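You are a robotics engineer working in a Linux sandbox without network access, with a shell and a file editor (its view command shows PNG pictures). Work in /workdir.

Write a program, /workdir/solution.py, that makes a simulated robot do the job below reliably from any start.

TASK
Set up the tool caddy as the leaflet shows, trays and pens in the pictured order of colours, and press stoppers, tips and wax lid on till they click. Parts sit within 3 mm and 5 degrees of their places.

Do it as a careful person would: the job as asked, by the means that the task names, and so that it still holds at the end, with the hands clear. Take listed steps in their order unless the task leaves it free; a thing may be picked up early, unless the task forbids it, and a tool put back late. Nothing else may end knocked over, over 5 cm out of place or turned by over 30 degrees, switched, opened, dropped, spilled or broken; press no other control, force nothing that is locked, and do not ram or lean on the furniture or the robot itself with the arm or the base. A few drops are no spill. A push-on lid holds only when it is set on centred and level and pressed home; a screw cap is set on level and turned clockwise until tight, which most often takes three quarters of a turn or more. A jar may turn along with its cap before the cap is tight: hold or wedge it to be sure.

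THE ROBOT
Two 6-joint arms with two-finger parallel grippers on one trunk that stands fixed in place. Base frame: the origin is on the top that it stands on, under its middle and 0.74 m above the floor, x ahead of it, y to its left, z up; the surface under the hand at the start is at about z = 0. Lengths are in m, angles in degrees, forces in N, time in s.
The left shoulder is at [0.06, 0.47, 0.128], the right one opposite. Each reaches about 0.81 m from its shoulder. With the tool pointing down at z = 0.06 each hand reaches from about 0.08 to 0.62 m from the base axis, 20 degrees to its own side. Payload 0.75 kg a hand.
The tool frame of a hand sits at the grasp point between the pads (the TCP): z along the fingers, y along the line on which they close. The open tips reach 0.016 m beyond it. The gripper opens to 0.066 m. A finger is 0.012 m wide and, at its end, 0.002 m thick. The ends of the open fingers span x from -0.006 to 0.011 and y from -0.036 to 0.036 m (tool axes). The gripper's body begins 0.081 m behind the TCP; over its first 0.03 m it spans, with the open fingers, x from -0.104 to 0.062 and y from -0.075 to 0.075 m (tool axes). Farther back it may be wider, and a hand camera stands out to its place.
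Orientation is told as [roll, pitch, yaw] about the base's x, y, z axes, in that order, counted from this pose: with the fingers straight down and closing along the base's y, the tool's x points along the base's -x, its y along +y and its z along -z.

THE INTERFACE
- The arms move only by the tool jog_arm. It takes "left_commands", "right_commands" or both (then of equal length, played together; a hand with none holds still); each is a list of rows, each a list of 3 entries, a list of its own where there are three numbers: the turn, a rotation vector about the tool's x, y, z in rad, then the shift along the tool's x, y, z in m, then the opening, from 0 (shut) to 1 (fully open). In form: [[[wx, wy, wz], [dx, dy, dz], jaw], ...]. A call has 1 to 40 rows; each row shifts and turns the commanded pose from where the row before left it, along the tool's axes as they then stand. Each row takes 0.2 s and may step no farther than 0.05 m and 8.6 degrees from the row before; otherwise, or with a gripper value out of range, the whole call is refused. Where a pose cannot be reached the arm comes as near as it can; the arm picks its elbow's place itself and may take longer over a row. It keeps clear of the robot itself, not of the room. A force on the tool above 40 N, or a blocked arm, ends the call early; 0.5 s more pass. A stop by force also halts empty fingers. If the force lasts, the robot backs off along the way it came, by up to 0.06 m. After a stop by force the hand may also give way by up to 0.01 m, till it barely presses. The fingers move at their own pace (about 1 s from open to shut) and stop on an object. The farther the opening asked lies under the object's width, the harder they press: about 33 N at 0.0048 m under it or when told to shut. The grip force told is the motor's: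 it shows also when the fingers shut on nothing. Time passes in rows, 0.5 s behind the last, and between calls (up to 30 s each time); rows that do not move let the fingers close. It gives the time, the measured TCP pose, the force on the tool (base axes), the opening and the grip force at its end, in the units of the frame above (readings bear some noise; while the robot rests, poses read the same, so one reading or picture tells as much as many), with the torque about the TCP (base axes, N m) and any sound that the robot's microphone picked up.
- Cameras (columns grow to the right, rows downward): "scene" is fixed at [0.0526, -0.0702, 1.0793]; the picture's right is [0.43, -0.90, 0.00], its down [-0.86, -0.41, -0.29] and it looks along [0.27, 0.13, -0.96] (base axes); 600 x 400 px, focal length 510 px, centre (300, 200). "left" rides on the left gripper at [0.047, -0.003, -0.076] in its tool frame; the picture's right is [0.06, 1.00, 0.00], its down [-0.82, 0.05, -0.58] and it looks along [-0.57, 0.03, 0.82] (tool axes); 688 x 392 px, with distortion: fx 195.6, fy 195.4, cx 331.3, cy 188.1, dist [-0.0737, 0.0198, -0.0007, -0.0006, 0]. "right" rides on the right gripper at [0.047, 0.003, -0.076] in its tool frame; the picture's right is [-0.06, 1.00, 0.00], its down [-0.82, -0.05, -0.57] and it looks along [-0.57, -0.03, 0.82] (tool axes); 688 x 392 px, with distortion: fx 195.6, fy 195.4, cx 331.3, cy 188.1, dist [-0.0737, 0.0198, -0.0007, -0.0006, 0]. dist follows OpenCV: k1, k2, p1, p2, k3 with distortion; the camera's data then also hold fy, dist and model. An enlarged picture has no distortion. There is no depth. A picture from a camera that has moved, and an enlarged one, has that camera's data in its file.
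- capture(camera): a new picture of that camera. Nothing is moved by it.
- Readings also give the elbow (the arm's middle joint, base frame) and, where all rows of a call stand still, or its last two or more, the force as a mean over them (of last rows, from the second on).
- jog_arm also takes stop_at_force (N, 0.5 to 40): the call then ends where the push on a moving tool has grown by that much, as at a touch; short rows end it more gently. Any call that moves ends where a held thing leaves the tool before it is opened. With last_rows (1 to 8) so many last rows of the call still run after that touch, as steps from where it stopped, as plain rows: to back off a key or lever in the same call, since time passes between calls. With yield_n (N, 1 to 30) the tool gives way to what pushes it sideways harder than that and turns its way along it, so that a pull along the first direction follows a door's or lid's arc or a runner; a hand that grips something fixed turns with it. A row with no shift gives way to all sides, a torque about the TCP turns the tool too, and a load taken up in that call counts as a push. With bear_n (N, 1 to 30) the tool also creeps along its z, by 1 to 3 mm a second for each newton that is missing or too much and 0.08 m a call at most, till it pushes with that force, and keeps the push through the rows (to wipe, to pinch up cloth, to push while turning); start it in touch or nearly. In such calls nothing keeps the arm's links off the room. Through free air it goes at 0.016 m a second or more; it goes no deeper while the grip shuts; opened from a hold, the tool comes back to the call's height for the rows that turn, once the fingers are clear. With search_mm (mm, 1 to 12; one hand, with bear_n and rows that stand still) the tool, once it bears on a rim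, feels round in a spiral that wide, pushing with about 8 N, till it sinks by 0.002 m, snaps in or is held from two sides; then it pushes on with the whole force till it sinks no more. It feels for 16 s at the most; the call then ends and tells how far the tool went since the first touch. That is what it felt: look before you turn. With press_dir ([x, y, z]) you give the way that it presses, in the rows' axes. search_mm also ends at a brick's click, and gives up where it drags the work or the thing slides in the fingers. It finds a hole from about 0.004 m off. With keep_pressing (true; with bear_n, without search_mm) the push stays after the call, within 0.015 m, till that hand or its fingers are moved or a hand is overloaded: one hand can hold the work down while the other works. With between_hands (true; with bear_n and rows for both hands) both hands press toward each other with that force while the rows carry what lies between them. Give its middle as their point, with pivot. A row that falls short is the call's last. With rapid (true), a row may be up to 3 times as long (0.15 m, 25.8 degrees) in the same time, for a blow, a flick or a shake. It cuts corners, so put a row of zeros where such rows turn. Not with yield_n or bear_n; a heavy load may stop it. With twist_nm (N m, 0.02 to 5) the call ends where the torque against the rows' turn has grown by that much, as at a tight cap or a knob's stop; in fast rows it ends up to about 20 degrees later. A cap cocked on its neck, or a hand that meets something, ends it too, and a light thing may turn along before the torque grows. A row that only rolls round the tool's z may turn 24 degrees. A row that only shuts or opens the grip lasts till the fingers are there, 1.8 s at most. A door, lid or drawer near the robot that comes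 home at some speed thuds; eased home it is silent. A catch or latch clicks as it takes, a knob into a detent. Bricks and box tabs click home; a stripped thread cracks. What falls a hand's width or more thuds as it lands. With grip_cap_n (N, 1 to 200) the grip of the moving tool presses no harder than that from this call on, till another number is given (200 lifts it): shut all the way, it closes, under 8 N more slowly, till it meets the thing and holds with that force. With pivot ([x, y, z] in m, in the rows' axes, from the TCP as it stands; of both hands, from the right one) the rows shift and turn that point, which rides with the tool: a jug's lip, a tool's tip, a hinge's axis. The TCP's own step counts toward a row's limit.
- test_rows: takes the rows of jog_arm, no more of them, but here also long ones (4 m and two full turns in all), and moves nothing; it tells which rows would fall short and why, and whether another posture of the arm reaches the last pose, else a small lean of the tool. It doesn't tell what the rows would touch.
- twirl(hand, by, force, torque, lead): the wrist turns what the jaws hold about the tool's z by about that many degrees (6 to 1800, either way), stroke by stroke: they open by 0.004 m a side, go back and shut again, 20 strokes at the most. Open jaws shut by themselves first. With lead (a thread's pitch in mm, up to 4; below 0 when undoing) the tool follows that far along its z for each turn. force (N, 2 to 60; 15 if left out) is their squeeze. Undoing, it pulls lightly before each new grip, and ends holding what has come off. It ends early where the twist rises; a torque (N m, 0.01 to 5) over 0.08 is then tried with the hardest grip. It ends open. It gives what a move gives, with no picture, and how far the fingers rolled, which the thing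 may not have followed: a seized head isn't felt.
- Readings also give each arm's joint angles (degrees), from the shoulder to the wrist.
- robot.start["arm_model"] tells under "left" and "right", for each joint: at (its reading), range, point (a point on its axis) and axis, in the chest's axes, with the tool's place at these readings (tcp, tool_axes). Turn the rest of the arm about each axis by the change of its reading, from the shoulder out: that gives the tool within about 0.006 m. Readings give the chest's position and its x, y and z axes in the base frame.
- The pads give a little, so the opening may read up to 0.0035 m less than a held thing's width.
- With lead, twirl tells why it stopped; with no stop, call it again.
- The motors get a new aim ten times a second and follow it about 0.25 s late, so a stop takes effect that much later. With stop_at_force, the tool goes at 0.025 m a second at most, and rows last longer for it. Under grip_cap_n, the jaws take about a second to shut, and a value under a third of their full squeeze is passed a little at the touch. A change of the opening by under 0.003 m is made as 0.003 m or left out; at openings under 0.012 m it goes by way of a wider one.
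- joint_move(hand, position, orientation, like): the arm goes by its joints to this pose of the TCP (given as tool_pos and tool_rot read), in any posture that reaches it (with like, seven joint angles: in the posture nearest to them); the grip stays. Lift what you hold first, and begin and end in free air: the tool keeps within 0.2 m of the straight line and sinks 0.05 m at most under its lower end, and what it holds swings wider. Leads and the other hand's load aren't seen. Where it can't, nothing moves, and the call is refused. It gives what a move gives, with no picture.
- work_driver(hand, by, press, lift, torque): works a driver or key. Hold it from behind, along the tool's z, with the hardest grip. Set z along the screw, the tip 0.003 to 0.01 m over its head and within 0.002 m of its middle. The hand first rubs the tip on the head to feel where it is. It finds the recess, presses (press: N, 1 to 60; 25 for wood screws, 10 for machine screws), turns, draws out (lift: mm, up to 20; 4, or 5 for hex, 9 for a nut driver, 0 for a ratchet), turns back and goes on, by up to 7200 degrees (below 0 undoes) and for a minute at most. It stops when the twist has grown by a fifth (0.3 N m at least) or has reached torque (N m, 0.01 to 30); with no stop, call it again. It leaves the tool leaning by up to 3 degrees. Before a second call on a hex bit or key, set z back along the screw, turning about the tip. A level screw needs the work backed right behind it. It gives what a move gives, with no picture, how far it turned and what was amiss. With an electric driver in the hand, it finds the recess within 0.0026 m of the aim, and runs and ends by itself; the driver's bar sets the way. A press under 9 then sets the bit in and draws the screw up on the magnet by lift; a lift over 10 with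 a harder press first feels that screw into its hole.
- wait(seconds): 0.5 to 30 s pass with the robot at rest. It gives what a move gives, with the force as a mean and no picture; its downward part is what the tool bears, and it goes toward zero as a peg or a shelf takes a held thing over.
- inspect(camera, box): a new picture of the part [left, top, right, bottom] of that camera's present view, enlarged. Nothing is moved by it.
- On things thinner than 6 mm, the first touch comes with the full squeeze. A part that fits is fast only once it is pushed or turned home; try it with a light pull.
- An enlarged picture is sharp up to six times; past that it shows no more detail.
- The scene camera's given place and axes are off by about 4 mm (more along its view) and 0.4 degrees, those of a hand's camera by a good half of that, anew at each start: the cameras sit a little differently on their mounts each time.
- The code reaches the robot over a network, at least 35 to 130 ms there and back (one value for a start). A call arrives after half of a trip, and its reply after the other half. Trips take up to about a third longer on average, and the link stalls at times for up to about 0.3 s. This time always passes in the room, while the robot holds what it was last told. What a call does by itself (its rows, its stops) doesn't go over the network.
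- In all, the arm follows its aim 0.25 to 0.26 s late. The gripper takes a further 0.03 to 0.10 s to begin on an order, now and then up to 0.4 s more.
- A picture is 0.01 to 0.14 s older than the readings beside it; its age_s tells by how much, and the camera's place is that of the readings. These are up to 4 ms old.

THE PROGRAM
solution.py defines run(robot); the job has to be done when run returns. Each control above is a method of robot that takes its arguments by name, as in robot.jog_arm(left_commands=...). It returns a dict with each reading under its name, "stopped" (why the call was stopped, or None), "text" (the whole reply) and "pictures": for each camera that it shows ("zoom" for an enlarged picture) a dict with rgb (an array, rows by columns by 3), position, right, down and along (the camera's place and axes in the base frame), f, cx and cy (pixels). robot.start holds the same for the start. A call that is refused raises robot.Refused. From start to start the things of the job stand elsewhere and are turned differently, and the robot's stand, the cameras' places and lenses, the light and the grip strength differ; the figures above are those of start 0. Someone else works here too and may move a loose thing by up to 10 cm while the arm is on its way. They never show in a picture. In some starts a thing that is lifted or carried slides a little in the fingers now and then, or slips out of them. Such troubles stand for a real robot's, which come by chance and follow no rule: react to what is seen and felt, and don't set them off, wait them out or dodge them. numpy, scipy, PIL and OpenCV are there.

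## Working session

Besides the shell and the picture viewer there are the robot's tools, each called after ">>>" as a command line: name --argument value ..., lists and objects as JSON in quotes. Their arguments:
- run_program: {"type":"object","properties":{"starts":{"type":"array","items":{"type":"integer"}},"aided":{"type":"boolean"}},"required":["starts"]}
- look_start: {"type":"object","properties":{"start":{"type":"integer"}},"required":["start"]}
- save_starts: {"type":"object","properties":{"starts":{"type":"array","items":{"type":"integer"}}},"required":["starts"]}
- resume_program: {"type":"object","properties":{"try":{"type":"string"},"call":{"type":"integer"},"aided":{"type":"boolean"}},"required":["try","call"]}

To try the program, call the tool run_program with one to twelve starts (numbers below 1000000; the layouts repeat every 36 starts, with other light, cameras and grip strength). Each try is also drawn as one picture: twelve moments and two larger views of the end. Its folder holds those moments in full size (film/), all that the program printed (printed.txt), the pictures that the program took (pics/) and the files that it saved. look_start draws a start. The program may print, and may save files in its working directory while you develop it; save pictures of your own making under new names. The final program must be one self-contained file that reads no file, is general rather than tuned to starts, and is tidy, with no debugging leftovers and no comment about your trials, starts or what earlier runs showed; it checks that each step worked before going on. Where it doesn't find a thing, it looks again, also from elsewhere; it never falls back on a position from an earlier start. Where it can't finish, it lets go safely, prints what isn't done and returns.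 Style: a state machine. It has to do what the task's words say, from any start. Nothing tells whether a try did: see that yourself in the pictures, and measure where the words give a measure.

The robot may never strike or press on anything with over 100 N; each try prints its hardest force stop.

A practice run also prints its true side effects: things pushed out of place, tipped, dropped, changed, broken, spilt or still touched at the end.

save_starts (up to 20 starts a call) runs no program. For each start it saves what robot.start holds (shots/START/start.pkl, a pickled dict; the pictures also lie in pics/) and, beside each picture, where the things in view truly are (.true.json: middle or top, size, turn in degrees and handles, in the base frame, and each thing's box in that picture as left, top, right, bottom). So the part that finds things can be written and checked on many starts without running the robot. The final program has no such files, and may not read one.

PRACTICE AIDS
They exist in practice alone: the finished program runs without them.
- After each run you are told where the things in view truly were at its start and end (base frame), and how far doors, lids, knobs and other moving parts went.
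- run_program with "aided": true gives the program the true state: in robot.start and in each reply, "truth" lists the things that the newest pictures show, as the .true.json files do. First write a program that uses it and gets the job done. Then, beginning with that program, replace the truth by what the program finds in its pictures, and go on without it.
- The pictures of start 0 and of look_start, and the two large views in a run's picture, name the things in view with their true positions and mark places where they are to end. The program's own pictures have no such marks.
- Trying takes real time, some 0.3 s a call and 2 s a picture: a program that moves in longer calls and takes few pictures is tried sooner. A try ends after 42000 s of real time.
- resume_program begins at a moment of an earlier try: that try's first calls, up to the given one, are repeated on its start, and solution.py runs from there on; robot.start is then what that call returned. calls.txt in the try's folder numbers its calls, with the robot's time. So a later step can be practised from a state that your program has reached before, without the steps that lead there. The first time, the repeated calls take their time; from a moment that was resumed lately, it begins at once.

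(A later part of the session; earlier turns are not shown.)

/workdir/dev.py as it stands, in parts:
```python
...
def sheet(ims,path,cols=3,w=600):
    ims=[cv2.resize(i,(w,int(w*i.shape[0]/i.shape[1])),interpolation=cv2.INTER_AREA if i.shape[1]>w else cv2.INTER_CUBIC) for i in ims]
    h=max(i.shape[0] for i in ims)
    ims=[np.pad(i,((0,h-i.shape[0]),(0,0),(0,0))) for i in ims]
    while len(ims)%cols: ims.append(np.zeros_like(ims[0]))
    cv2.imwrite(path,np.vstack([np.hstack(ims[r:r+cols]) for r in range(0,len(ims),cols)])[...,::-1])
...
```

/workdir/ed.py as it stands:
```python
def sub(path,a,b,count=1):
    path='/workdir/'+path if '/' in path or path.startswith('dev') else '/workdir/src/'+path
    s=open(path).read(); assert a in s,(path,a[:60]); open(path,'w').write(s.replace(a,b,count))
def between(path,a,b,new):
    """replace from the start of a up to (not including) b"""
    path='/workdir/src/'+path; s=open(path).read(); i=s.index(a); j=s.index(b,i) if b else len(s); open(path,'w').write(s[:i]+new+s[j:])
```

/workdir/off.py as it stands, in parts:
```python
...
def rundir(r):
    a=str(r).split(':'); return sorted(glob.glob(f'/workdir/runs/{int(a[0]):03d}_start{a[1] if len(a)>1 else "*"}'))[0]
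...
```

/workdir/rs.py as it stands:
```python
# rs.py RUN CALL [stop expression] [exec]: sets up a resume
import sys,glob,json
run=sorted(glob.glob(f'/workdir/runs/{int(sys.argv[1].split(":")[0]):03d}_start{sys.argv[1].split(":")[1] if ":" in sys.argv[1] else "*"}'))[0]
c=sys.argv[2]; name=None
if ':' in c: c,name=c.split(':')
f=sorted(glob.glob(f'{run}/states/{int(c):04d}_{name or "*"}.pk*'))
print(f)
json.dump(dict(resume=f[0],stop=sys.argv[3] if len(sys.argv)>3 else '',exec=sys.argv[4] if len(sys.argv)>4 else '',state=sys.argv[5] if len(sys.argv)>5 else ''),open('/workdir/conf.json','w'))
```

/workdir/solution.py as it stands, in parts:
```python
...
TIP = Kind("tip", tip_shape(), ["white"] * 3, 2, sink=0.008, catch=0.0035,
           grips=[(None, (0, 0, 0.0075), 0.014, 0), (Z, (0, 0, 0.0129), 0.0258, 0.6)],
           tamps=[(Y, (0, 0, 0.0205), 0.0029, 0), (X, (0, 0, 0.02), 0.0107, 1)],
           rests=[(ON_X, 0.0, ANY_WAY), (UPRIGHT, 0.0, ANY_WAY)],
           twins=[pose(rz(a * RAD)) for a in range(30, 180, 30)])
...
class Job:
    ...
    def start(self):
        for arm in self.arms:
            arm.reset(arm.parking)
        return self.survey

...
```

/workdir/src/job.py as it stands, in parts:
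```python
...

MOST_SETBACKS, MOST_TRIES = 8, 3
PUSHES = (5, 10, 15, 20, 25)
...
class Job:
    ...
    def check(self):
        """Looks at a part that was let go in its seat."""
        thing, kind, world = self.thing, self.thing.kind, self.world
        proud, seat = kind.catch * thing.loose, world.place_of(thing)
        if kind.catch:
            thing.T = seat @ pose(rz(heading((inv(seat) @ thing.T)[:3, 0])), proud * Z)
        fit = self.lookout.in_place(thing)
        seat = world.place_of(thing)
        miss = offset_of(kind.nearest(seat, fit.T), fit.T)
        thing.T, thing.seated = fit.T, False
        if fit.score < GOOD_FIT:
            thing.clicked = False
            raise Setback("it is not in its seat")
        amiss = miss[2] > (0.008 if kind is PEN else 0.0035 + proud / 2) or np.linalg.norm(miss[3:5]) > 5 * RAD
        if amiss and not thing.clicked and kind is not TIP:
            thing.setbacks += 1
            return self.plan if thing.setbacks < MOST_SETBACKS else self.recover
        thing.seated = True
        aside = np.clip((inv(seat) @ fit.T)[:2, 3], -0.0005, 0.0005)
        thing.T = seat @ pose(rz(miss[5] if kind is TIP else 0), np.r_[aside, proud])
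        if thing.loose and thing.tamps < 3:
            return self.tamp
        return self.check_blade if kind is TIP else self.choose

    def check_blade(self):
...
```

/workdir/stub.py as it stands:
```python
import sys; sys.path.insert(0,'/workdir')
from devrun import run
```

>>> run_program --starts '[3616,3653,3690,3727,3764,3801,3838,3875,3912,3949,3986,4023]'

```text
start 3616: the program ran to its end; ended at 969 s after 603 calls; force stops 0; side effects: none; picture: runs/059_start3616/film.png
truly, at the start (base frame, m): tool caddy middle [0.34, -0.045, 0.017], turned -94.0 degrees; spouted tray middle [0.512, 0.319, 0.009], turned 73.0 degrees; spouted tray middle [0.319, 0.215, 0.009], turned 80.0 degrees; spouted tray middle [0.419, 0.458, 0.009], turned -33.0 degrees; spouted tray middle [0.131, 0.069, 0.009], turned -129.0 degrees; resin pen middle [0.23, -0.35, 0.019], turned -73.0 degrees; resin pen middle [0.201, -0.256, 0.019], turned -73.0 degrees; resin pen middle [0.216, -0.304, 0.019], turned -73.0 degrees; wax pot middle [0.469, -0.169, 0.011], turned 89.0 degrees; spout stopper middle [0.434, 0.158, 0.005], turned 123.0 degrees; spout stopper middle [0.347, 0.161, 0.005], turned 90.0 degrees; spout stopper middle [0.314, 0.318, 0.005], turned -85.0 degrees; spout stopper middle [0.215, 0.337, 0.005], turned 23.0 degrees; placer tip middle [0.216, -0.154, 0.007], turned -175.0 degrees; placer tip middle [0.383, -0.25, 0.007], turned -179.0 degrees; placer tip middle [0.331, -0.268, 0.007], turned -112.0 degrees
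truly, at the end (base frame, m): tool caddy middle [0.34, -0.044, 0.017], turned -93.0 degrees; spouted tray middle [0.32, 0.053, 0.021], turned -94.0 degrees; spouted tray middle [0.316, -0.011, 0.021], turned -94.0 degrees; spouted tray middle [0.313, -0.075, 0.021], turned -94.0 degrees; spouted tray middle [0.308, -0.139, 0.021], turned -94.0 degrees; resin pen middle [0.404, 0.048, 0.068], turned 90.0 degrees; resin pen middle [0.4, -0.012, 0.068], turned 79.0 degrees; resin pen middle [0.397, -0.072, 0.068], turned 65.0 degrees; wax pot middle [0.392, -0.144, 0.023], turned -145.0 degrees; spout stopper middle [0.357, 0.05, 0.029], turned 86.0 degrees; spout stopper middle [0.345, -0.141, 0.029], turned 86.0 degrees; spout stopper middle [0.35, -0.078, 0.029], turned 86.0 degrees; spout stopper middle [0.353, -0.014, 0.029], turned 87.0 degrees; placer tip middle [0.397, -0.072, 0.129], turned -94.0 degrees; placer tip middle [0.404, 0.048, 0.129], turned -94.0 degrees; placer tip middle [0.4, -0.012, 0.129], turned -94.0 degrees
The caddy is set up.

start 3653: the program ran to its end; ended at 1070 s after 659 calls; force stops 0; side effects: none; picture: runs/059_start3653/film.png
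truly, at the start (base frame, m): tool caddy middle [0.2, -0.035, 0.017], turned 180.0 degrees; spouted tray middle [0.394, 0.284, 0.009], turned -99.0 degrees; spouted tray middle [0.413, 0.192, 0.009], turned -93.0 degrees; spouted tray middle [0.251, 0.264, 0.009], turned 89.0 degrees; spouted tray middle [0.31, 0.11, 0.009], turned -105.0 degrees; resin pen middle [0.31, -0.416, 0.019], turned -108.0 degrees; resin pen middle [0.341, -0.323, 0.019], turned -108.0 degrees; resin pen middle [0.325, -0.371, 0.019], turned -108.0 degrees; wax pot middle [0.432, -0.195, 0.011], turned 141.0 degrees; spout stopper middle [0.366, 0.347, 0.005], turned 56.0 degrees; spout stopper middle [0.37, 0.032, 0.005], turned -88.0 degrees; spout stopper middle [0.42, 0.131, 0.005], turned -48.0 degrees; spout stopper middle [0.417, 0.083, 0.005], turned -4.0 degrees; placer tip middle [0.438, -0.011, 0.007], turned -12.0 degrees; placer tip middle [0.589, -0.382, 0.007], turned 104.0 degrees; placer tip middle [0.597, -0.291, 0.007], turned -105.0 degrees
truly, at the end (base frame, m): tool caddy middle [0.2, -0.036, 0.017], turned 179.0 degrees; spouted tray middle [0.296, -0.011, 0.021], turned 180.0 degrees; spouted tray middle [0.233, -0.01, 0.021], turned 180.0 degrees; spouted tray middle [0.168, -0.01, 0.021], turned 180.0 degrees; spouted tray middle [0.105, -0.009, 0.021], turned 180.0 degrees; resin pen middle [0.296, -0.095, 0.068], turned -95.0 degrees; resin pen middle [0.236, -0.094, 0.068], turned -50.0 degrees; resin pen middle [0.176, -0.094, 0.068], turned 7.0 degrees; wax pot middle [0.104, -0.093, 0.023], turned -10.0 degrees; spout stopper middle [0.168, -0.047, 0.029], turned 0.0 degrees; spout stopper middle [0.296, -0.048, 0.029], turned 0.0 degrees; spout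 stopper middle [0.233, -0.047, 0.029], turned 180.0 degrees; spout stopper middle [0.104, -0.046, 0.029], turned 179.0 degrees; placer tip middle [0.296, -0.095, 0.129], turned -1.0 degrees; placer tip middle [0.176, -0.094, 0.129], turned 180.0 degrees; placer tip middle [0.236, -0.095, 0.129], turned 0.0 degrees
blue tray: it has moved
The caddy is set up.

start 3690: the program ran to its end; ended at 930 s after 573 calls; force stops 0; side effects: none; picture: runs/059_start3690/film.png
truly, at the start (base frame, m): tool caddy middle [0.299, -0.049, 0.017], turned -9.0 degrees; spouted tray middle [0.189, 0.332, 0.009], turned 18.0 degrees; spouted tray middle [0.497, 0.376, 0.009], turned 131.0 degrees; spouted tray middle [0.282, 0.342, 0.009], turned -9.0 degrees; spouted tray middle [0.318, 0.158, 0.009], turned 13.0 degrees; resin pen middle [0.226, -0.383, 0.019], turned -89.0 degrees; resin pen middle [0.225, -0.285, 0.019], turned -89.0 degrees; resin pen middle [0.225, -0.335, 0.019], turned -89.0 degrees; wax pot middle [0.194, -0.208, 0.011], turned -84.0 degrees; spout stopper middle [0.467, 0.257, 0.005], turned 145.0 degrees; spout stopper middle [0.154, 0.118, 0.005], turned 80.0 degrees; spout stopper middle [0.499, 0.107, 0.005], turned -141.0 degrees; spout stopper middle [0.403, 0.157, 0.005], turned -87.0 degrees; placer tip middle [0.501, -0.113, 0.007], turned -68.0 degrees; placer tip middle [0.483, -0.157, 0.007], turned 128.0 degrees; placer tip middle [0.438, -0.255, 0.007], turned -9.0 degrees
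truly, at the end (base frame, m): tool caddy middle [0.299, -0.047, 0.017], turned -9.0 degrees; spouted tray middle [0.2, -0.058, 0.021], turned -9.0 degrees; spouted tray middle [0.264, -0.068, 0.021], turned -9.0 degrees; spouted tray middle [0.326, -0.078, 0.021], turned -9.0 degrees; spouted tray middle [0.389, -0.088, 0.021], turned -9.0 degrees; resin pen middle [0.213, 0.026, 0.068], turned 112.0 degrees; resin pen middle [0.272, 0.016, 0.068], turned -104.0 degrees; resin pen middle [0.332, 0.006, 0.068], turned 173.0 degrees; wax pot middle [0.403, -0.004, 0.023], turned 12.0 degrees; spout stopper middle [0.269, -0.032, 0.029], turned -9.0 degrees; spout stopper middle [0.395, -0.052, 0.029], turned -9.0 degrees; spout stopper middle [0.206, -0.022, 0.029], turned -9.0 degrees; spout stopper middle [0.332, -0.042, 0.029], turned -9.0 degrees; placer tip middle [0.213, 0.026, 0.129], turned 171.0 degrees; placer tip middle [0.332, 0.006, 0.129], turned 170.0 degrees; placer tip middle [0.272, 0.016, 0.129], turned 171.0 degrees
stopper of the white tray: it has moved
The caddy is set up.

start 3727: the program ran to its end; ended at 931 s after 577 calls; force stops 0; side effects: none; picture: runs/059_start3727/film.png
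truly, at the start (base frame, m): tool caddy middle [0.33, -0.02, 0.017], turned -90.0 degrees; spouted tray middle [0.14, 0.117, 0.009], turned 33.0 degrees; spouted tray middle [0.318, 0.259, 0.009], turned 120.0 degrees; spouted tray middle [0.442, 0.318, 0.009], turned 92.0 degrees; spouted tray middle [0.143, -0.048, 0.009], turned 102.0 degrees; resin pen middle [0.307, -0.369, 0.019], turned -90.0 degrees; resin pen middle [0.307, -0.271, 0.019], turned -90.0 degrees; resin pen middle [0.307, -0.321, 0.019], turned -90.0 degrees; wax pot middle [0.319, -0.21, 0.011], turned -110.0 degrees; spout stopper middle [0.408, 0.443, 0.005], turned -65.0 degrees; spout stopper middle [0.341, 0.348, 0.005], turned 46.0 degrees; spout stopper middle [0.535, 0.373, 0.005], turned -92.0 degrees; spout stopper middle [0.227, 0.145, 0.005], turned -170.0 degrees; placer tip middle [0.173, -0.204, 0.007], turned -62.0 degrees; placer tip middle [0.473, -0.36, 0.007], turned -53.0 degrees; placer tip middle [0.394, -0.436, 0.007], turned -146.0 degrees
truly, at the end (base frame, m): tool caddy middle [0.33, -0.02, 0.017], turned -90.0 degrees; spouted tray middle [0.305, 0.076, 0.021], turned -90.0 degrees; spouted tray middle [0.304, 0.013, 0.021], turned -90.0 degrees; spouted tray middle [0.305, -0.052, 0.021], turned -90.0 degrees; spouted tray middle [0.305, -0.116, 0.021], turned -90.0 degrees; resin pen middle [0.388, 0.076, 0.068], turned 98.0 degrees; resin pen middle [0.388, 0.016, 0.068], turned 127.0 degrees; resin pen middle [0.388, -0.043, 0.068], turned 67.0 degrees; wax pot middle [0.388, -0.116, 0.023], turned 90.0 degrees; spout stopper middle [0.342, -0.116, 0.029], turned 90.0 degrees; spout stopper middle [0.342, -0.052, 0.029], turned 90.0 degrees; spout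 stopper middle [0.341, 0.013, 0.029], turned 90.0 degrees; spout stopper middle [0.342, 0.076, 0.029], turned 90.0 degrees; placer tip middle [0.388, -0.043, 0.129], turned -91.0 degrees; placer tip middle [0.388, 0.016, 0.129], turned -90.0 degrees; placer tip middle [0.388, 0.076, 0.129], turned -90.0 degrees
The caddy is set up.

start 3764: the program ran to its end; ended at 994 s after 608 calls; force stops 0; side effects: none; picture: runs/059_start3764/film.png
truly, at the start (base frame, m): tool caddy middle [0.33, -0.02, 0.017], turned -90.0 degrees; spouted tray middle [0.072, 0.117, 0.009], turned 35.0 degrees; spouted tray middle [0.184, 0.071, 0.009], turned 149.0 degrees; spouted tray middle [0.377, 0.395, 0.009], turned -36.0 degrees; spouted tray middle [0.277, 0.231, 0.009], turned 107.0 degrees; resin pen middle [0.213, -0.346, 0.019], turned -107.0 degrees; resin pen middle [0.242, -0.252, 0.019], turned -107.0 degrees; resin pen middle [0.227, -0.3, 0.019], turned -107.0 degrees; wax pot middle [0.109, -0.092, 0.011], turned 74.0 degrees; spout stopper middle [0.474, -0.024, 0.005], turned 82.0 degrees; spout stopper middle [0.467, 0.35, 0.005], turned -56.0 degrees; spout stopper middle [0.409, 0.201, 0.005], turned -73.0 degrees; spout stopper middle [0.173, 0.248, 0.005], turned 124.0 degrees; placer tip middle [0.187, -0.093, 0.007], turned -176.0 degrees; placer tip middle [0.419, -0.332, 0.007], turned 162.0 degrees; placer tip middle [0.246, -0.477, 0.007], turned 19.0 degrees
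truly, at the end (base frame, m): tool caddy middle [0.33, -0.02, 0.017], turned -90.0 degrees; spouted tray middle [0.305, 0.076, 0.021], turned -90.0 degrees; spouted tray middle [0.304, 0.011, 0.021], turned -90.0 degrees; spouted tray middle [0.305, -0.052, 0.021], turned -91.0 degrees; spouted tray middle [0.305, -0.116, 0.021], turned -90.0 degrees; resin pen middle [0.388, 0.076, 0.068], turned 104.0 degrees; resin pen middle [0.389, 0.016, 0.068], turned 84.0 degrees; resin pen middle [0.388, -0.044, 0.068], turned 81.0 degrees; wax pot middle [0.388, -0.116, 0.023], turned 47.0 degrees; spout stopper middle [0.342, 0.076, 0.029], turned 90.0 degrees; spout stopper middle [0.342, -0.116, 0.029], turned 90.0 degrees; spout stopper middle [0.341, 0.011, 0.029], turned 90.0 degrees; spout stopper middle [0.342, -0.052, 0.029], turned 90.0 degrees; placer tip middle [0.389, 0.016, 0.129], turned -91.0 degrees; placer tip middle [0.388, -0.044, 0.129], turned -90.0 degrees; placer tip middle [0.388, 0.076, 0.129], turned -92.0 degrees
The caddy is set up.

start 3801: the program ran to its end; ended at 976 s after 612 calls; force stops 1, the hardest at 40 N; side effects: none; picture: runs/059_start3801/film.png
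truly, at the start (base frame, m): tool caddy middle [0.234, -0.029, 0.017], turned -89.0 degrees; spouted tray middle [0.236, 0.231, 0.009], turned -101.0 degrees; spouted tray middle [0.389, 0.176, 0.009], turned 72.0 degrees; spouted tray middle [0.285, 0.347, 0.009], turned -55.0 degrees; spouted tray middle [0.082, 0.153, 0.009], turned -175.0 degrees; resin pen middle [0.287, -0.411, 0.019], turned -96.0 degrees; resin pen middle [0.298, -0.314, 0.019], turned -96.0 degrees; resin pen middle [0.292, -0.363, 0.019], turned -96.0 degrees; wax pot middle [0.369, -0.172, 0.011], turned -140.0 degrees; spout stopper middle [0.37, 0.338, 0.005], turned 74.0 degrees; spout stopper middle [0.392, 0.285, 0.005], turned -36.0 degrees; spout stopper middle [0.541, 0.334, 0.005], turned -60.0 degrees; spout stopper middle [0.507, 0.252, 0.005], turned -87.0 degrees; placer tip middle [0.306, -0.208, 0.007], turned 156.0 degrees; placer tip middle [0.399, -0.314, 0.007], turned 131.0 degrees; placer tip middle [0.157, -0.238, 0.007], turned 105.0 degrees
truly, at the end (base frame, m): tool caddy middle [0.234, -0.029, 0.017], turned -89.0 degrees; spouted tray middle [0.206, 0.066, 0.021], turned -89.0 degrees; spouted tray middle [0.208, 0.003, 0.021], turned -89.0 degrees; spouted tray middle [0.209, -0.061, 0.021], turned -89.0 degrees; spouted tray middle [0.211, -0.125, 0.021], turned -88.0 degrees; resin pen middle [0.289, 0.069, 0.068], turned 81.0 degrees; resin pen middle [0.291, 0.009, 0.068], turned 86.0 degrees; resin pen middle [0.293, -0.052, 0.068], turned 52.0 degrees; wax pot middle [0.294, -0.124, 0.023], turned -14.0 degrees; spout stopper middle [0.248, -0.124, 0.029], turned 91.0 degrees; spout stopper middle [0.245, 0.004, 0.029], turned -89.0 degrees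; spout stopper middle [0.243, 0.067, 0.029], turned -89.0 degrees; spout stopper middle [0.246, -0.061, 0.029], turned 91.0 degrees; placer tip middle [0.293, -0.052, 0.129], turned -88.0 degrees; placer tip middle [0.291, 0.009, 0.129], turned -88.0 degrees; placer tip middle [0.289, 0.069, 0.129], turned -89.0 degrees
lid of the wax pot: stopped in row 3 (right hand): the force on the tool passed its limit at 40 N (the readings are from after the stop); the commanded pose is now the measured one
Not done: lid of the wax pot

start 3838: the program ran to its end; ended at 995 s after 632 calls; force stops 0; side effects: none; picture: runs/059_start3838/film.png
truly, at the start (base frame, m): tool caddy middle [0.345, -0.023, 0.017], turned -93.0 degrees; spouted tray middle [0.324, 0.259, 0.009], turned -93.0 degrees; spouted tray middle [0.191, 0.059, 0.009], turned -138.0 degrees; spouted tray middle [0.156, 0.324, 0.009], turned 85.0 degrees; spouted tray middle [0.257, 0.176, 0.009], turned -114.0 degrees; resin pen middle [0.361, -0.376, 0.019], turned -69.0 degrees; resin pen middle [0.326, -0.285, 0.019], turned -69.0 degrees; resin pen middle [0.344, -0.331, 0.019], turned -69.0 degrees; wax pot middle [0.102, -0.02, 0.011], turned 153.0 degrees; spout stopper middle [0.21, -0.028, 0.005], turned 95.0 degrees; spout stopper middle [0.162, 0.239, 0.005], turned -20.0 degrees; spout stopper middle [0.443, 0.357, 0.005], turned 13.0 degrees; spout stopper middle [0.436, 0.197, 0.005], turned -81.0 degrees; placer tip middle [0.313, -0.221, 0.007], turned -52.0 degrees; placer tip middle [0.189, -0.29, 0.007], turned 176.0 degrees; placer tip middle [0.509, -0.27, 0.007], turned -176.0 degrees
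truly, at the end (base frame, m): tool caddy middle [0.345, -0.023, 0.017], turned -93.0 degrees; spouted tray middle [0.324, 0.074, 0.021], turned -92.0 degrees; spouted tray middle [0.321, 0.01, 0.021], turned -93.0 degrees; spouted tray middle [0.317, -0.054, 0.021], turned -93.0 degrees; spouted tray middle [0.315, -0.118, 0.021], turned -93.0 degrees; resin pen middle [0.408, 0.07, 0.068], turned 158.0 degrees; resin pen middle [0.405, 0.01, 0.068], turned 78.0 degrees; resin pen middle [0.402, -0.05, 0.068], turned 153.0 degrees; wax pot middle [0.399, -0.122, 0.023], turned 47.0 degrees; spout stopper middle [0.358, 0.008, 0.029], turned 87.0 degrees; spout stopper middle [0.361, 0.072, 0.029], turned 88.0 degrees; spout stopper middle [0.352, -0.119, 0.029], turned 87.0 degrees; spout stopper middle [0.354, -0.056, 0.029], turned 87.0 degrees; placer tip middle [0.405, 0.01, 0.129], turned -93.0 degrees; placer tip middle [0.402, -0.05, 0.129], turned 86.0 degrees; placer tip middle [0.408, 0.07, 0.129], turned -93.0 degrees
The caddy is set up.

start 3875: the program ran to its end; ended at 1024 s after 627 calls; force stops 0; side effects: none; picture: runs/059_start3875/film.png
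truly, at the start (base frame, m): tool caddy middle [0.333, 0.081, 0.017], turned -88.0 degrees; spouted tray middle [0.149, 0.237, 0.009], turned 115.0 degrees; spouted tray middle [0.489, 0.325, 0.009], turned 50.0 degrees; spouted tray middle [0.224, 0.535, 0.009], turned -50.0 degrees; spouted tray middle [0.334, 0.288, 0.009], turned -64.0 degrees; resin pen middle [0.406, -0.236, 0.019], turned -58.0 degrees; resin pen middle [0.354, -0.153, 0.019], turned -58.0 degrees; resin pen middle [0.381, -0.195, 0.019], turned -58.0 degrees; wax pot middle [0.199, 0.023, 0.011], turned -134.0 degrees; spout stopper middle [0.509, 0.413, 0.005], turned -28.0 degrees; spout stopper middle [0.466, 0.096, 0.005], turned 101.0 degrees; spout stopper middle [0.196, 0.373, 0.005], turned 32.0 degrees; placer tip middle [0.119, 0.079, 0.007], turned 9.0 degrees; placer tip middle [0.198, -0.209, 0.007], turned 122.0 degrees; placer tip middle [0.162, -0.292, 0.007], turned -120.0 degrees; wax pot lid middle [0.471, -0.066, 0.006], turned -174.0 degrees
truly, at the end (base frame, m): tool caddy middle [0.333, 0.081, 0.017], turned -88.0 degrees; spouted tray middle [0.303, 0.175, 0.021], turned -88.0 degrees; spouted tray middle [0.306, 0.112, 0.021], turned -88.0 degrees; spouted tray middle [0.309, 0.047, 0.021], turned -88.0 degrees; spouted tray middle [0.311, -0.016, 0.021], turned -88.0 degrees; resin pen middle [0.387, 0.179, 0.068], turned 123.0 degrees; resin pen middle [0.389, 0.119, 0.068], turned 117.0 degrees; resin pen middle [0.391, 0.059, 0.068], turned 83.0 degrees; wax pot middle [0.394, -0.013, 0.023], turned 166.0 degrees; spout stopper middle [0.348, -0.015, 0.029], turned 92.0 degrees; spout stopper middle [0.34, 0.177, 0.029], turned 93.0 degrees; spout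 stopper middle [0.343, 0.114, 0.029], turned -88.0 degrees; spout stopper middle [0.346, 0.049, 0.029], turned 92.0 degrees; placer tip middle [0.389, 0.119, 0.129], turned 92.0 degrees; placer tip middle [0.391, 0.059, 0.129], turned -90.0 degrees; placer tip middle [0.387, 0.179, 0.13], turned -88.0 degrees
stopper of the blue tray: it has moved
The caddy is set up.

start 3912: the program ran to its end; ended at 1066 s after 653 calls; force stops 0; side effects: none; picture: runs/059_start3912/film.png
truly, at the start (base frame, m): tool caddy middle [0.33, -0.02, 0.017], turned -90.0 degrees; spouted tray middle [0.5, 0.326, 0.009], turned -115.0 degrees; spouted tray middle [0.144, -0.015, 0.009], turned -173.0 degrees; spouted tray middle [0.142, 0.307, 0.009], turned 40.0 degrees; spouted tray middle [0.245, 0.214, 0.009], turned -11.0 degrees; resin pen middle [0.2, -0.379, 0.019], turned -120.0 degrees; resin pen middle [0.249, -0.295, 0.019], turned -120.0 degrees; resin pen middle [0.224, -0.338, 0.019], turned -120.0 degrees; wax pot middle [0.474, -0.104, 0.011], turned 117.0 degrees; spout stopper middle [0.466, 0.405, 0.005], turned -145.0 degrees; spout stopper middle [0.349, 0.331, 0.005], turned -64.0 degrees; spout stopper middle [0.31, 0.216, 0.005], turned 165.0 degrees; spout stopper middle [0.358, 0.182, 0.005], turned -33.0 degrees; placer tip middle [0.213, -0.046, 0.007], turned 62.0 degrees; placer tip middle [0.408, -0.407, 0.007], turned 77.0 degrees; placer tip middle [0.472, -0.263, 0.007], turned -111.0 degrees
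truly, at the end (base frame, m): tool caddy middle [0.33, -0.02, 0.017], turned -90.0 degrees; spouted tray middle [0.304, 0.076, 0.021], turned -90.0 degrees; spouted tray middle [0.304, 0.012, 0.021], turned -90.0 degrees; spouted tray middle [0.305, -0.052, 0.021], turned -90.0 degrees; spouted tray middle [0.304, -0.116, 0.021], turned -90.0 degrees; resin pen middle [0.388, 0.076, 0.068], turned 131.0 degrees; resin pen middle [0.388, 0.017, 0.068], turned 177.0 degrees; resin pen middle [0.388, -0.044, 0.068], turned 83.0 degrees; wax pot middle [0.387, -0.116, 0.023], turned 177.0 degrees; spout stopper middle [0.341, -0.117, 0.029], turned 90.0 degrees; spout stopper middle [0.342, -0.052, 0.029], turned 90.0 degrees; spout stopper middle [0.341, 0.012, 0.029], turned 90.0 degrees; spout stopper middle [0.341, 0.076, 0.029], turned 90.0 degrees; placer tip middle [0.388, 0.017, 0.129], turned 90.0 degrees; placer tip middle [0.388, -0.044, 0.129], turned -89.0 degrees; placer tip middle [0.388, 0.076, 0.129], turned -90.0 degrees
The caddy is set up.

start 3949: the program ran to its end; ended at 995 s after 628 calls; force stops 0; side effects: none; picture: runs/059_start3949/film.png
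truly, at the start (base frame, m): tool caddy middle [0.271, -0.004, 0.017], turned -163.0 degrees; spouted tray middle [0.162, 0.279, 0.009], turned 65.0 degrees; spouted tray middle [0.389, 0.235, 0.009], turned 178.0 degrees; spouted tray middle [0.215, 0.395, 0.009], turned -12.0 degrees; spouted tray middle [0.3, 0.175, 0.009], turned -105.0 degrees; resin pen middle [0.291, -0.392, 0.019], turned -87.0 degrees; resin pen middle [0.287, -0.294, 0.019], turned -87.0 degrees; resin pen middle [0.289, -0.344, 0.019], turned -87.0 degrees; wax pot middle [0.299, -0.202, 0.011], turned -111.0 degrees; spout stopper middle [0.139, 0.146, 0.005], turned 0.0 degrees; spout stopper middle [0.465, 0.307, 0.005], turned 64.0 degrees; spout stopper middle [0.446, 0.119, 0.005], turned 175.0 degrees; spout stopper middle [0.407, 0.327, 0.005], turned 31.0 degrees; placer tip middle [0.166, -0.225, 0.007], turned -7.0 degrees; placer tip middle [0.455, -0.245, 0.007], turned -41.0 degrees; placer tip middle [0.493, -0.37, 0.007], turned -162.0 degrees
truly, at the end (base frame, m): tool caddy middle [0.271, -0.005, 0.017], turned -163.0 degrees; spouted tray middle [0.355, 0.048, 0.021], turned -163.0 degrees; spouted tray middle [0.293, 0.029, 0.021], turned -163.0 degrees; spouted tray middle [0.233, 0.011, 0.021], turned -163.0 degrees; spouted tray middle [0.172, -0.009, 0.021], turned -163.0 degrees; resin pen middle [0.38, -0.032, 0.068], turned -154.0 degrees; resin pen middle [0.323, -0.049, 0.068], turned 58.0 degrees; resin pen middle [0.265, -0.068, 0.068], turned 97.0 degrees; wax pot middle [0.197, -0.089, 0.023], turned -78.0 degrees; spout stopper middle [0.366, 0.013, 0.029], turned -163.0 degrees; spout stopper middle [0.304, -0.006, 0.029], turned -163.0 degrees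; spout stopper middle [0.244, -0.025, 0.029], turned -163.0 degrees; spout stopper middle [0.183, -0.044, 0.029], turned 17.0 degrees; placer tip middle [0.323, -0.049, 0.129], turned -161.0 degrees; placer tip middle [0.38, -0.032, 0.129], turned -165.0 degrees; placer tip middle [0.265, -0.068, 0.129], turned -162.0 degrees
The caddy is set up.

start 3986: the program ran to its end; ended at 1138 s after 701 calls; force stops 0; side effects: none; picture: runs/059_start3986/film.png
truly, at the start (base frame, m): tool caddy middle [0.33, -0.02, 0.017], turned -90.0 degrees; spouted tray middle [0.242, 0.435, 0.009], turned -62.0 degrees; spouted tray middle [0.371, 0.165, 0.009], turned -88.0 degrees; spouted tray middle [0.182, 0.284, 0.009], turned 60.0 degrees; spouted tray middle [0.37, 0.297, 0.009], turned 92.0 degrees; resin pen middle [0.306, -0.33, 0.019], turned -109.0 degrees; resin pen middle [0.339, -0.237, 0.019], turned -109.0 degrees; resin pen middle [0.322, -0.284, 0.019], turned -109.0 degrees; wax pot middle [0.179, -0.113, 0.011], turned -179.0 degrees; spout stopper middle [0.499, 0.272, 0.005], turned -128.0 degrees; spout stopper middle [0.617, 0.297, 0.005], turned -105.0 degrees; spout stopper middle [0.212, 0.175, 0.005], turned 101.0 degrees; spout stopper middle [0.448, 0.375, 0.005], turned 74.0 degrees; placer tip middle [0.446, -0.044, 0.007], turned 177.0 degrees; placer tip middle [0.227, -0.434, 0.007], turned -164.0 degrees; placer tip middle [0.49, -0.245, 0.007], turned 79.0 degrees
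truly, at the end (base frame, m): tool caddy middle [0.33, -0.02, 0.017], turned -90.0 degrees; spouted tray middle [0.304, 0.075, 0.021], turned -90.0 degrees; spouted tray middle [0.304, 0.012, 0.021], turned -90.0 degrees; spouted tray middle [0.304, -0.052, 0.021], turned -89.0 degrees; spouted tray middle [0.304, -0.116, 0.021], turned -90.0 degrees; resin pen middle [0.388, 0.076, 0.068], turned -173.0 degrees; resin pen middle [0.389, 0.016, 0.068], turned -135.0 degrees; resin pen middle [0.388, -0.044, 0.068], turned 116.0 degrees; wax pot middle [0.389, -0.117, 0.023], turned -108.0 degrees; spout stopper middle [0.341, 0.012, 0.029], turned 90.0 degrees; spout stopper middle [0.341, 0.075, 0.029], turned 90.0 degrees; spout stopper middle [0.341, -0.116, 0.029], turned 90.0 degrees; spout stopper middle [0.341, -0.051, 0.029], turned 91.0 degrees; placer tip middle [0.388, -0.044, 0.129], turned 89.0 degrees; placer tip middle [0.389, 0.016, 0.129], turned -90.0 degrees; placer tip middle [0.388, 0.076, 0.129], turned 90.0 degrees
The caddy is set up.

start 4023: the program ran to its end; ended at 1011 s after 619 calls; force stops 0; side effects: none; picture: runs/059_start4023/film.png
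truly, at the start (base frame, m): tool caddy middle [0.33, -0.02, 0.017], turned -90.0 degrees; spouted tray middle [0.186, 0.079, 0.009], turned 23.0 degrees; spouted tray middle [0.43, 0.275, 0.009], turned -141.0 degrees; spouted tray middle [0.563, 0.349, 0.009], turned 100.0 degrees; spouted tray middle [0.269, 0.391, 0.009], turned -170.0 degrees; resin pen middle [0.307, -0.369, 0.019], turned -90.0 degrees; resin pen middle [0.307, -0.271, 0.019], turned -90.0 degrees; resin pen middle [0.307, -0.321, 0.019], turned -90.0 degrees; wax pot middle [0.462, -0.155, 0.011], turned 84.0 degrees; spout stopper middle [0.335, 0.171, 0.005], turned 35.0 degrees; spout stopper middle [0.199, 0.178, 0.005], turned -66.0 degrees; spout stopper middle [0.428, 0.135, 0.005], turned 74.0 degrees; spout stopper middle [0.271, 0.159, 0.005], turned -51.0 degrees; placer tip middle [0.453, 0.035, 0.007], turned 65.0 degrees; placer tip middle [0.449, -0.428, 0.007], turned -82.0 degrees; placer tip middle [0.214, -0.248, 0.007], turned -158.0 degrees
truly, at the end (base frame, m): tool caddy middle [0.33, -0.02, 0.017], turned -90.0 degrees; spouted tray middle [0.305, 0.076, 0.021], turned -90.0 degrees; spouted tray middle [0.305, 0.013, 0.021], turned -90.0 degrees; spouted tray middle [0.305, -0.052, 0.021], turned -90.0 degrees; spouted tray middle [0.304, -0.116, 0.021], turned -90.0 degrees; resin pen middle [0.388, 0.076, 0.068], turned 97.0 degrees; resin pen middle [0.388, 0.016, 0.068], turned 106.0 degrees; resin pen middle [0.388, -0.044, 0.068], turned 173.0 degrees; wax pot middle [0.387, -0.116, 0.023], turned -22.0 degrees; spout stopper middle [0.342, 0.076, 0.029], turned 90.0 degrees; spout stopper middle [0.342, -0.052, 0.029], turned 90.0 degrees; spout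 stopper middle [0.341, -0.116, 0.029], turned 90.0 degrees; spout stopper middle [0.342, 0.012, 0.029], turned 90.0 degrees; placer tip middle [0.388, -0.044, 0.129], turned -91.0 degrees; placer tip middle [0.388, 0.016, 0.129], turned -89.0 degrees; placer tip middle [0.388, 0.076, 0.129], turned -90.0 degrees
pink tray: it has moved
The caddy is set up.
```

```bash
cd /workdir/runs/059_start3801 && ls; ls pics | wc -l; grep -n -i "stop\|heard\|snap" calls.txt | cut -c1-200 | head -20; sed -n '330,336p' calls.txt | cut -c1-250
```

```text
calls.txt
film
film.png
pics
printed.txt
solution.py
350
330 561.1 s jog_arm
331 562.5 s jog_arm
332 563.9 s jog_arm
333 565.3 s jog_arm
334 566.7 s jog_arm
335 568.1 s jog_arm
336 569.6 s jog_arm
```

```bash
cd /workdir/runs/059_start3801 && awk '{if($4=="inspect"){n++; printf "\n%s %s pic%d",$1,$2,n} else printf " %s:%s%s",$1,$2,($4=="jog_arm"?"":" "$4)}' calls.txt | sed -n '112,145p'; ls pics | sed -n '1,4p'; head -c 600 pics/120_zoom.json
```

```text
347 584.8 pic111 348:586.2 349:587.4 350:588.8 351:589.8 352:591.4
353 591.5 pic112 354:593.1
355 593.2 pic113
356 593.4 pic114
357 593.5 pic115 358:594.9 359:596.1 360:597.5 361:598.9 362:600.1 363:601.5 364:602.9 365:604.1 366:605.5 367:606.9 368:608.3 369:609.9 370:611.3 371:612.3
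372 612.4 pic116 373:613.4 374:615.0 375:617.3
376 617.4 pic117 377:623.9
378 624.0 pic118 379:625.5 380:626.7 381:627.7 382:629.1 383:630.7 384:632.2 385:633.6 386:635.0 387:636.4 388:638.0 389:639.5 390:640.5 391:641.5 392:643.1 393:645.4
394 645.5 pic119 395:650.0
396 650.0 pic120 397:651.5 398:652.7 399:654.0 400:655.5 401:656.6 402:657.6 403:659.2 404:660.9 405:662.3 406:663.6 407:665.0 408:666.4 409:667.6 410:669.0 411:670.8 412:672.4 413:673.2 joint_move 414:675.6
415 675.7 pic121 416:681.1
417 681.2 pic122 418:682.7 419:684.1 420:685.1 421:686.7 422:688.3 423:689.7 424:691.3 425:692.7 426:694.1 427:695.1 428:696.1 429:697.7 430:700.0
431 700.0 pic123 432:702.9
433 703.0 pic124 434:710.8
435 710.9 pic125 436:712.4 437:713.7 438:715.1 439:716.4 440:718.0
441 718.0 pic126 442:725.1
443 725.2 pic127
444 725.3 pic128
445 725.4 pic129 446:726.9 447:728.4 448:729.9 449:731.3 450:733.1 451:734.8 452:735.8 453:737.0 454:739.0 455:743.4
456 743.5 pic130 457:746.8
458 746.9 pic131 459:752.6
460 752.8 pic132 461:754.2 462:755.6 463:757.0 464:758.2 465:759.8
466 759.9 pic133 467:765.9
468 766.0 pic134
469 766.4 pic135
470 766.5 pic136 471:768.0 472:769.1 473:770.7 474:772.7 475:774.1 476:775.2 477:776.9 478:778.9 479:784.9
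480 784.9 pic137 481:788.0
482 788.0 pic138 483:793.0
484 793.1 pic139 485:794.5 486:796.0 487:797.4 488:798.8 489:800.2 490:801.6 491:802.8 492:804.5
493 804.6 pic140 494:811.0
495 811.1 pic141
496 812.5 pic142
497 812.6 pic143 498:813.9 499:815.1 500:816.5 501:817.9 502:819.0 503:820.9 504:822.5 505:823.6 506:825.4 507:827.4 508:831.5
509 831.6 pic144 510:833.7
000_left.json
000_left.png
000_right.json
000_right.pnghead: cannot open 'pics/120_zoom.json' for reading: No such file or directory
```

```bash
cd /workdir && ls runs/059_start3801/pics | sed -n '218,256p' | grep png | tr '\n' ' '; cat > pv.py <<'EOF'
# pv.py RUN:start k...: the k-th zoom pictures of a try of the built program
import sys
from off import *
files=sorted(glob.glob(rundir(sys.argv[1])+'/pics/*_zoom.png'))
ims=[]
for n in sys.argv[2:]:
    im=cv2.convertScaleAbs(cv2.imread(files[int(n)-1])[...,::-1],alpha=1.3); cv2.putText(im,n,(4,16),0,0.55,(255,255,0),1); ims.append(im)
sheet(ims,'v/a.png',2 if len(ims)<5 else 3,620 if len(ims)<5 else 470)
EOF
python pv.py 59:3801 110 111 112 113 115 116 117 118 119 120 121 123
```

```text
368_zoom.png 369_zoom.png 370_zoom.png 384_zoom.png 387_zoom.png 389_zoom.png 395_zoom.png 397_zoom.png 398_zoom.png 399_zoom.png 414_zoom.png 419_zoom.png 421_zoom.png 437_zoom.png 440_zoom.png 459_zoom.png 461_zoom.png 476_zoom.png 478_zoom.png 480_zoom.png 
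```

View /workdir/v/a.png

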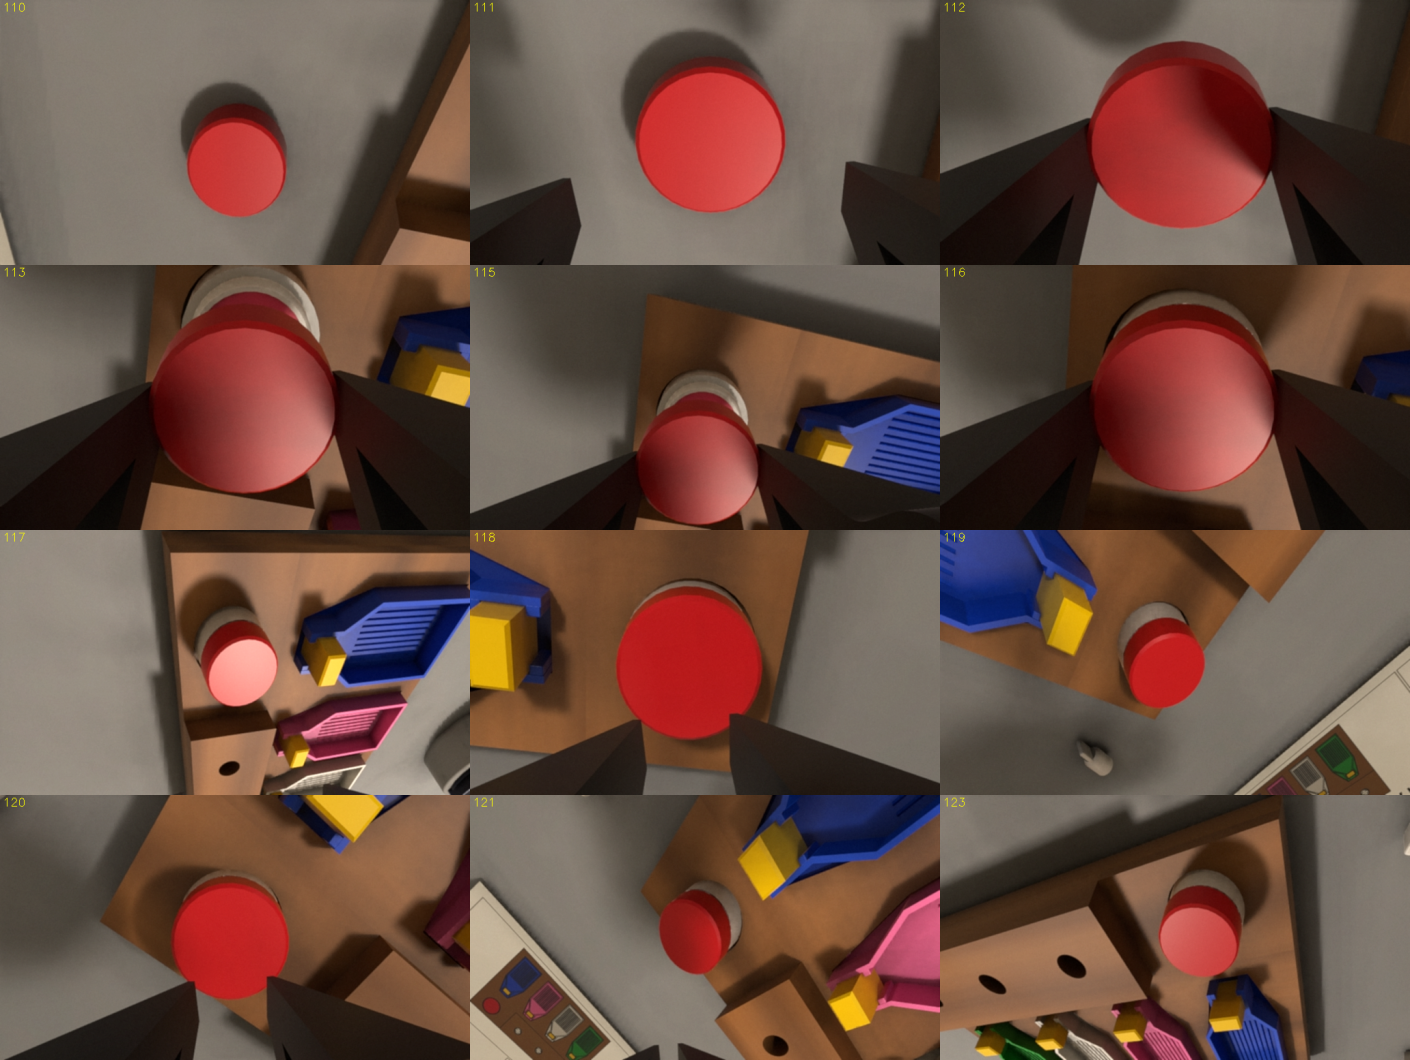

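```bash
cd /workdir && cat > probe.py <<'EOF'
def run(robot):
    print(robot.start["text"][:900])
    r = robot.capture(camera="right")
    print(r["text"][:200])
    for t in r["truth"]:
        if "wax" in str(t): print(t)
EOF
cp probe.py solution.py
```

```text
(no output)
```

>>> resume_program --try "059_start3801" --call 370 --aided true

```text
start 3801: the program ran to its end; ended at 611 s after 1 calls; force stops 0; side effects: caddy wax lid is still touched; picture: runs/060_start3801/film.png
truly, at the start (base frame, m): tool caddy middle [0.234, -0.029, 0.017], turned -89.0 degrees; spouted tray middle [0.236, 0.231, 0.009], turned -101.0 degrees; spouted tray middle [0.389, 0.176, 0.009], turned 72.0 degrees; spouted tray middle [0.285, 0.347, 0.009], turned -55.0 degrees; spouted tray middle [0.082, 0.153, 0.009], turned -175.0 degrees; resin pen middle [0.287, -0.411, 0.019], turned -96.0 degrees; resin pen middle [0.298, -0.314, 0.019], turned -96.0 degrees; resin pen middle [0.292, -0.363, 0.019], turned -96.0 degrees; wax pot middle [0.369, -0.172, 0.011], turned -140.0 degrees; spout stopper middle [0.37, 0.338, 0.005], turned 74.0 degrees; spout stopper middle [0.392, 0.285, 0.005], turned -36.0 degrees; spout stopper middle [0.541, 0.334, 0.005], turned -60.0 degrees; spout stopper middle [0.507, 0.252, 0.005], turned -87.0 degrees; placer tip middle [0.306, -0.208, 0.007], turned 156.0 degrees; placer tip middle [0.399, -0.314, 0.007], turned 131.0 degrees; placer tip middle [0.157, -0.238, 0.007], turned 105.0 degrees
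truly, at the end (base frame, m): tool caddy middle [0.234, -0.029, 0.017], turned -89.0 degrees; spouted tray middle [0.206, 0.066, 0.021], turned -89.0 degrees; spouted tray middle [0.208, 0.003, 0.021], turned -89.0 degrees; spouted tray middle [0.209, -0.061, 0.021], turned -89.0 degrees; spouted tray middle [0.211, -0.125, 0.021], turned -89.0 degrees; resin pen middle [0.287, -0.411, 0.019], turned -96.0 degrees; resin pen middle [0.298, -0.314, 0.019], turned -96.0 degrees; resin pen middle [0.292, -0.363, 0.019], turned -96.0 degrees; wax pot middle [0.293, -0.124, 0.022], turned -16.0 degrees; spout stopper middle [0.248, -0.124, 0.029], turned 91.0 degrees; spout stopper middle [0.245, 0.004, 0.029], turned -89.0 degrees; spout stopper middle [0.243, 0.067, 0.029], turned -89.0 degrees; spout stopper middle [0.246, -0.061, 0.029], turned 91.0 degrees; placer tip middle [0.306, -0.208, 0.007], turned 156.0 degrees; placer tip middle [0.399, -0.314, 0.007], turned 131.0 degrees; placer tip middle [0.157, -0.238, 0.007], turned 105.0 degrees
t: 611.3
left_tool_pos: [0.3012, 0.4723, 0.3001]
left_tool_rot: [0.2, -0.1, 0.1]
left_wrist_force: [6.9, -0.8, 2.9]
left_mean force: [5.91, -1.18, 3.55]
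left_ft_torque: [-0.02, -0.1, 0.0]
left_grip_width: 0.0231
left_grip_force: 0.0
left_joint angles: [-0.3, -20.8, 0.0, 97.3, -0.2, 103.5, -0.3]
left_elbow: [0.0089, 0.4702, 0.43]
right_tool_pos: [0.2952, -0.1257, 0.0457]
right_tool_rot: [1.2, 1.9, 106.1]
right_wrist_force: [-1.1, -3.2, 20.9]
right_mean force: [-2.13, -2.93, 20.63]
right_ft_torque: [0.11, -0.23, 0.01]
right_grip_width: 0.0338
right_grip_force: 26.7
right_joint angles: [56.0, 20.5, 0.0, 97.9, -0.8, 63.7, -49.7]
right_elbow: [0.15, -0.337, 0.388]
right joints allow a turn about the tool's z of: [220.0, -120.0]
chest position: [0.0001, 0.0, 0.1279]
chest axes: [[1.0, 0.0, 0.0002], [0.0, 1.0, -0.0001], [-0.0002, 0.0001, 1.0]]
taken
{'name': 'wax pot', 'centre': [0.293, -0.124, 0.022], 'size': [0.034, 0.034, 0.021], 'yaw': -16.0, 'tilt': 0, 'foot_top_z': [0.012, 0.033]}
```

>>> resume_program --try "059_start3801" --call 430 --aided true

```text
start 3801: the program ran to its end; ended at 700 s after 1 calls; force stops 1, the hardest at 40 N; side effects: none; picture: runs/061_start3801/film.png
truly, at the start (base frame, m): tool caddy middle [0.234, -0.029, 0.017], turned -89.0 degrees; spouted tray middle [0.236, 0.231, 0.009], turned -101.0 degrees; spouted tray middle [0.389, 0.176, 0.009], turned 72.0 degrees; spouted tray middle [0.285, 0.347, 0.009], turned -55.0 degrees; spouted tray middle [0.082, 0.153, 0.009], turned -175.0 degrees; resin pen middle [0.287, -0.411, 0.019], turned -96.0 degrees; resin pen middle [0.298, -0.314, 0.019], turned -96.0 degrees; resin pen middle [0.292, -0.363, 0.019], turned -96.0 degrees; wax pot middle [0.369, -0.172, 0.011], turned -140.0 degrees; spout stopper middle [0.37, 0.338, 0.005], turned 74.0 degrees; spout stopper middle [0.392, 0.285, 0.005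], turned -36.0 degrees; spout stopper middle [0.541, 0.334, 0.005], turned -60.0 degrees; spout stopper middle [0.507, 0.252, 0.005], turned -87.0 degrees; placer tip middle [0.306, -0.208, 0.007], turned 156.0 degrees; placer tip middle [0.399, -0.314, 0.007], turned 131.0 degrees; placer tip middle [0.157, -0.238, 0.007], turned 105.0 degrees
truly, at the end (base frame, m): tool caddy middle [0.234, -0.029, 0.017], turned -89.0 degrees; spouted tray middle [0.206, 0.066, 0.021], turned -89.0 degrees; spouted tray middle [0.208, 0.003, 0.021], turned -89.0 degrees; spouted tray middle [0.209, -0.061, 0.021], turned -89.0 degrees; spouted tray middle [0.211, -0.125, 0.021], turned -88.0 degrees; resin pen middle [0.287, -0.411, 0.019], turned -96.0 degrees; resin pen middle [0.298, -0.314, 0.019], turned -96.0 degrees; resin pen middle [0.292, -0.363, 0.019], turned -96.0 degrees; wax pot middle [0.294, -0.124, 0.023], turned -14.0 degrees; spout stopper middle [0.248, -0.124, 0.029], turned 91.0 degrees; spout stopper middle [0.245, 0.004, 0.029], turned -89.0 degrees; spout stopper middle [0.243, 0.067, 0.029], turned -89.0 degrees; spout stopper middle [0.246, -0.061, 0.029], turned 91.0 degrees; placer tip middle [0.306, -0.208, 0.007], turned 156.0 degrees; placer tip middle [0.157, -0.238, 0.007], turned 105.0 degrees; wax pot lid middle [0.295, -0.124, 0.034], turned 70.0 degrees
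t: 700.0
left_tool_pos: [0.3011, 0.4723, 0.3001]
left_tool_rot: [0.1, -0.1, 0.2]
left_wrist_force: [0.4, -0.9, -1.1]
left_ft_torque: [0.05, -0.08, 0.04]
left_grip_width: 0.0231
left_grip_force: 0.0
left_joint angles: [-0.4, -20.8, 0.0, 97.3, -0.1, 103.5, -0.3]
left_elbow: [0.009, 0.47, 0.43]
right_tool_pos: [0.3185, -0.1499, 0.1355]
right_tool_rot: [-13.1, -35.3, 171.7]
right_wrist_force: [-5.5, -2.5, -1.5]
right_ft_torque: [0.03, -0.21, -0.08]
right_grip_width: 0.0061
right_grip_force: 0.0
right_joint angles: [35.5, 20.6, 0.0, 87.6, 33.5, 89.3, -137.8]
right_elbow: [0.1909, -0.3761, 0.388]
right joints allow a turn about the tool's z of: [310.0, -30.0]
chest position: [0.0001, 0.0, 0.1279]
chest axes: [[1.0, 0.0, 0.0], [0.0, 1.0, 0.0], [0.0, 0.0, 1.0]]
stops so far: 1, the hardest at 40 N
taken
{'name': 'wax pot', 'centre': [0.294, -0.124, 0.023], 'size': [0.034, 0.034, 0.021], 'yaw': -14.0, 'tilt': 0, 'foot_top_z': [0.012, 0.033]}
{'name': 'wax pot lid', 'centre': [0.295, -0.124, 0.034], 'size': [0.035, 0.035, 0.011], 'yaw': 70.0, 'tilt': 0, 'foot_top_z': [0.028, 0.039]}
```

```bash
cd /workdir && cp stub.py solution.py && cat > e1.py <<'EOF'
from ed import *
sub('src/job.py','''        if amiss and not thing.clicked and kind is not TIP:
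''','''        if not thing.clicked and (amiss and kind is not TIP or thing.tamps >= MOST_TAMPS):
''')
sub('src/job.py','''        if thing.loose and thing.tamps < 3:
            return self.tamp
        return self.check_blade if kind is TIP else self.choose
''','''        return self.tamp if thing.loose else self.check_blade if kind is TIP else self.choose
''')
sub('src/job.py','MOST_SETBACKS, MOST_TRIES = 8, 3','MOST_SETBACKS, MOST_TRIES, MOST_TAMPS = 8, 3, 2')
sub('src/job.py','''"""Looks at a part that was let go in its seat."""''','''"""Looks at a part that was let go in its seat; one that sits amiss or won't click is set in anew."""''')
EOF
python e1.py; for s in 3172 3209 3283 3320; do grep -h "insert lid" runs/058_start$s/trace.txt; done; python rs.py 58:3320 $(grep -h "insert lid" runs/058_start3320/trace.txt | sed 's/\[\([0-9]*\).*/\1/'):insert "state.__name__=='locate' and job.thing.kind is PEN" "job.seat_error=job.seat_error@pose(None,[0.0014,0,0])"
```

```text
[407 t=715 cpu=60] insert lid of the wax pot
[392 t=612 cpu=61] insert lid of the wax pot
[358 t=592 cpu=55] insert lid of the wax pot
[371 t=626 cpu=55] insert lid of the wax pot
['/workdir/runs/058_start3320/states/0371_insert.pkl']
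```

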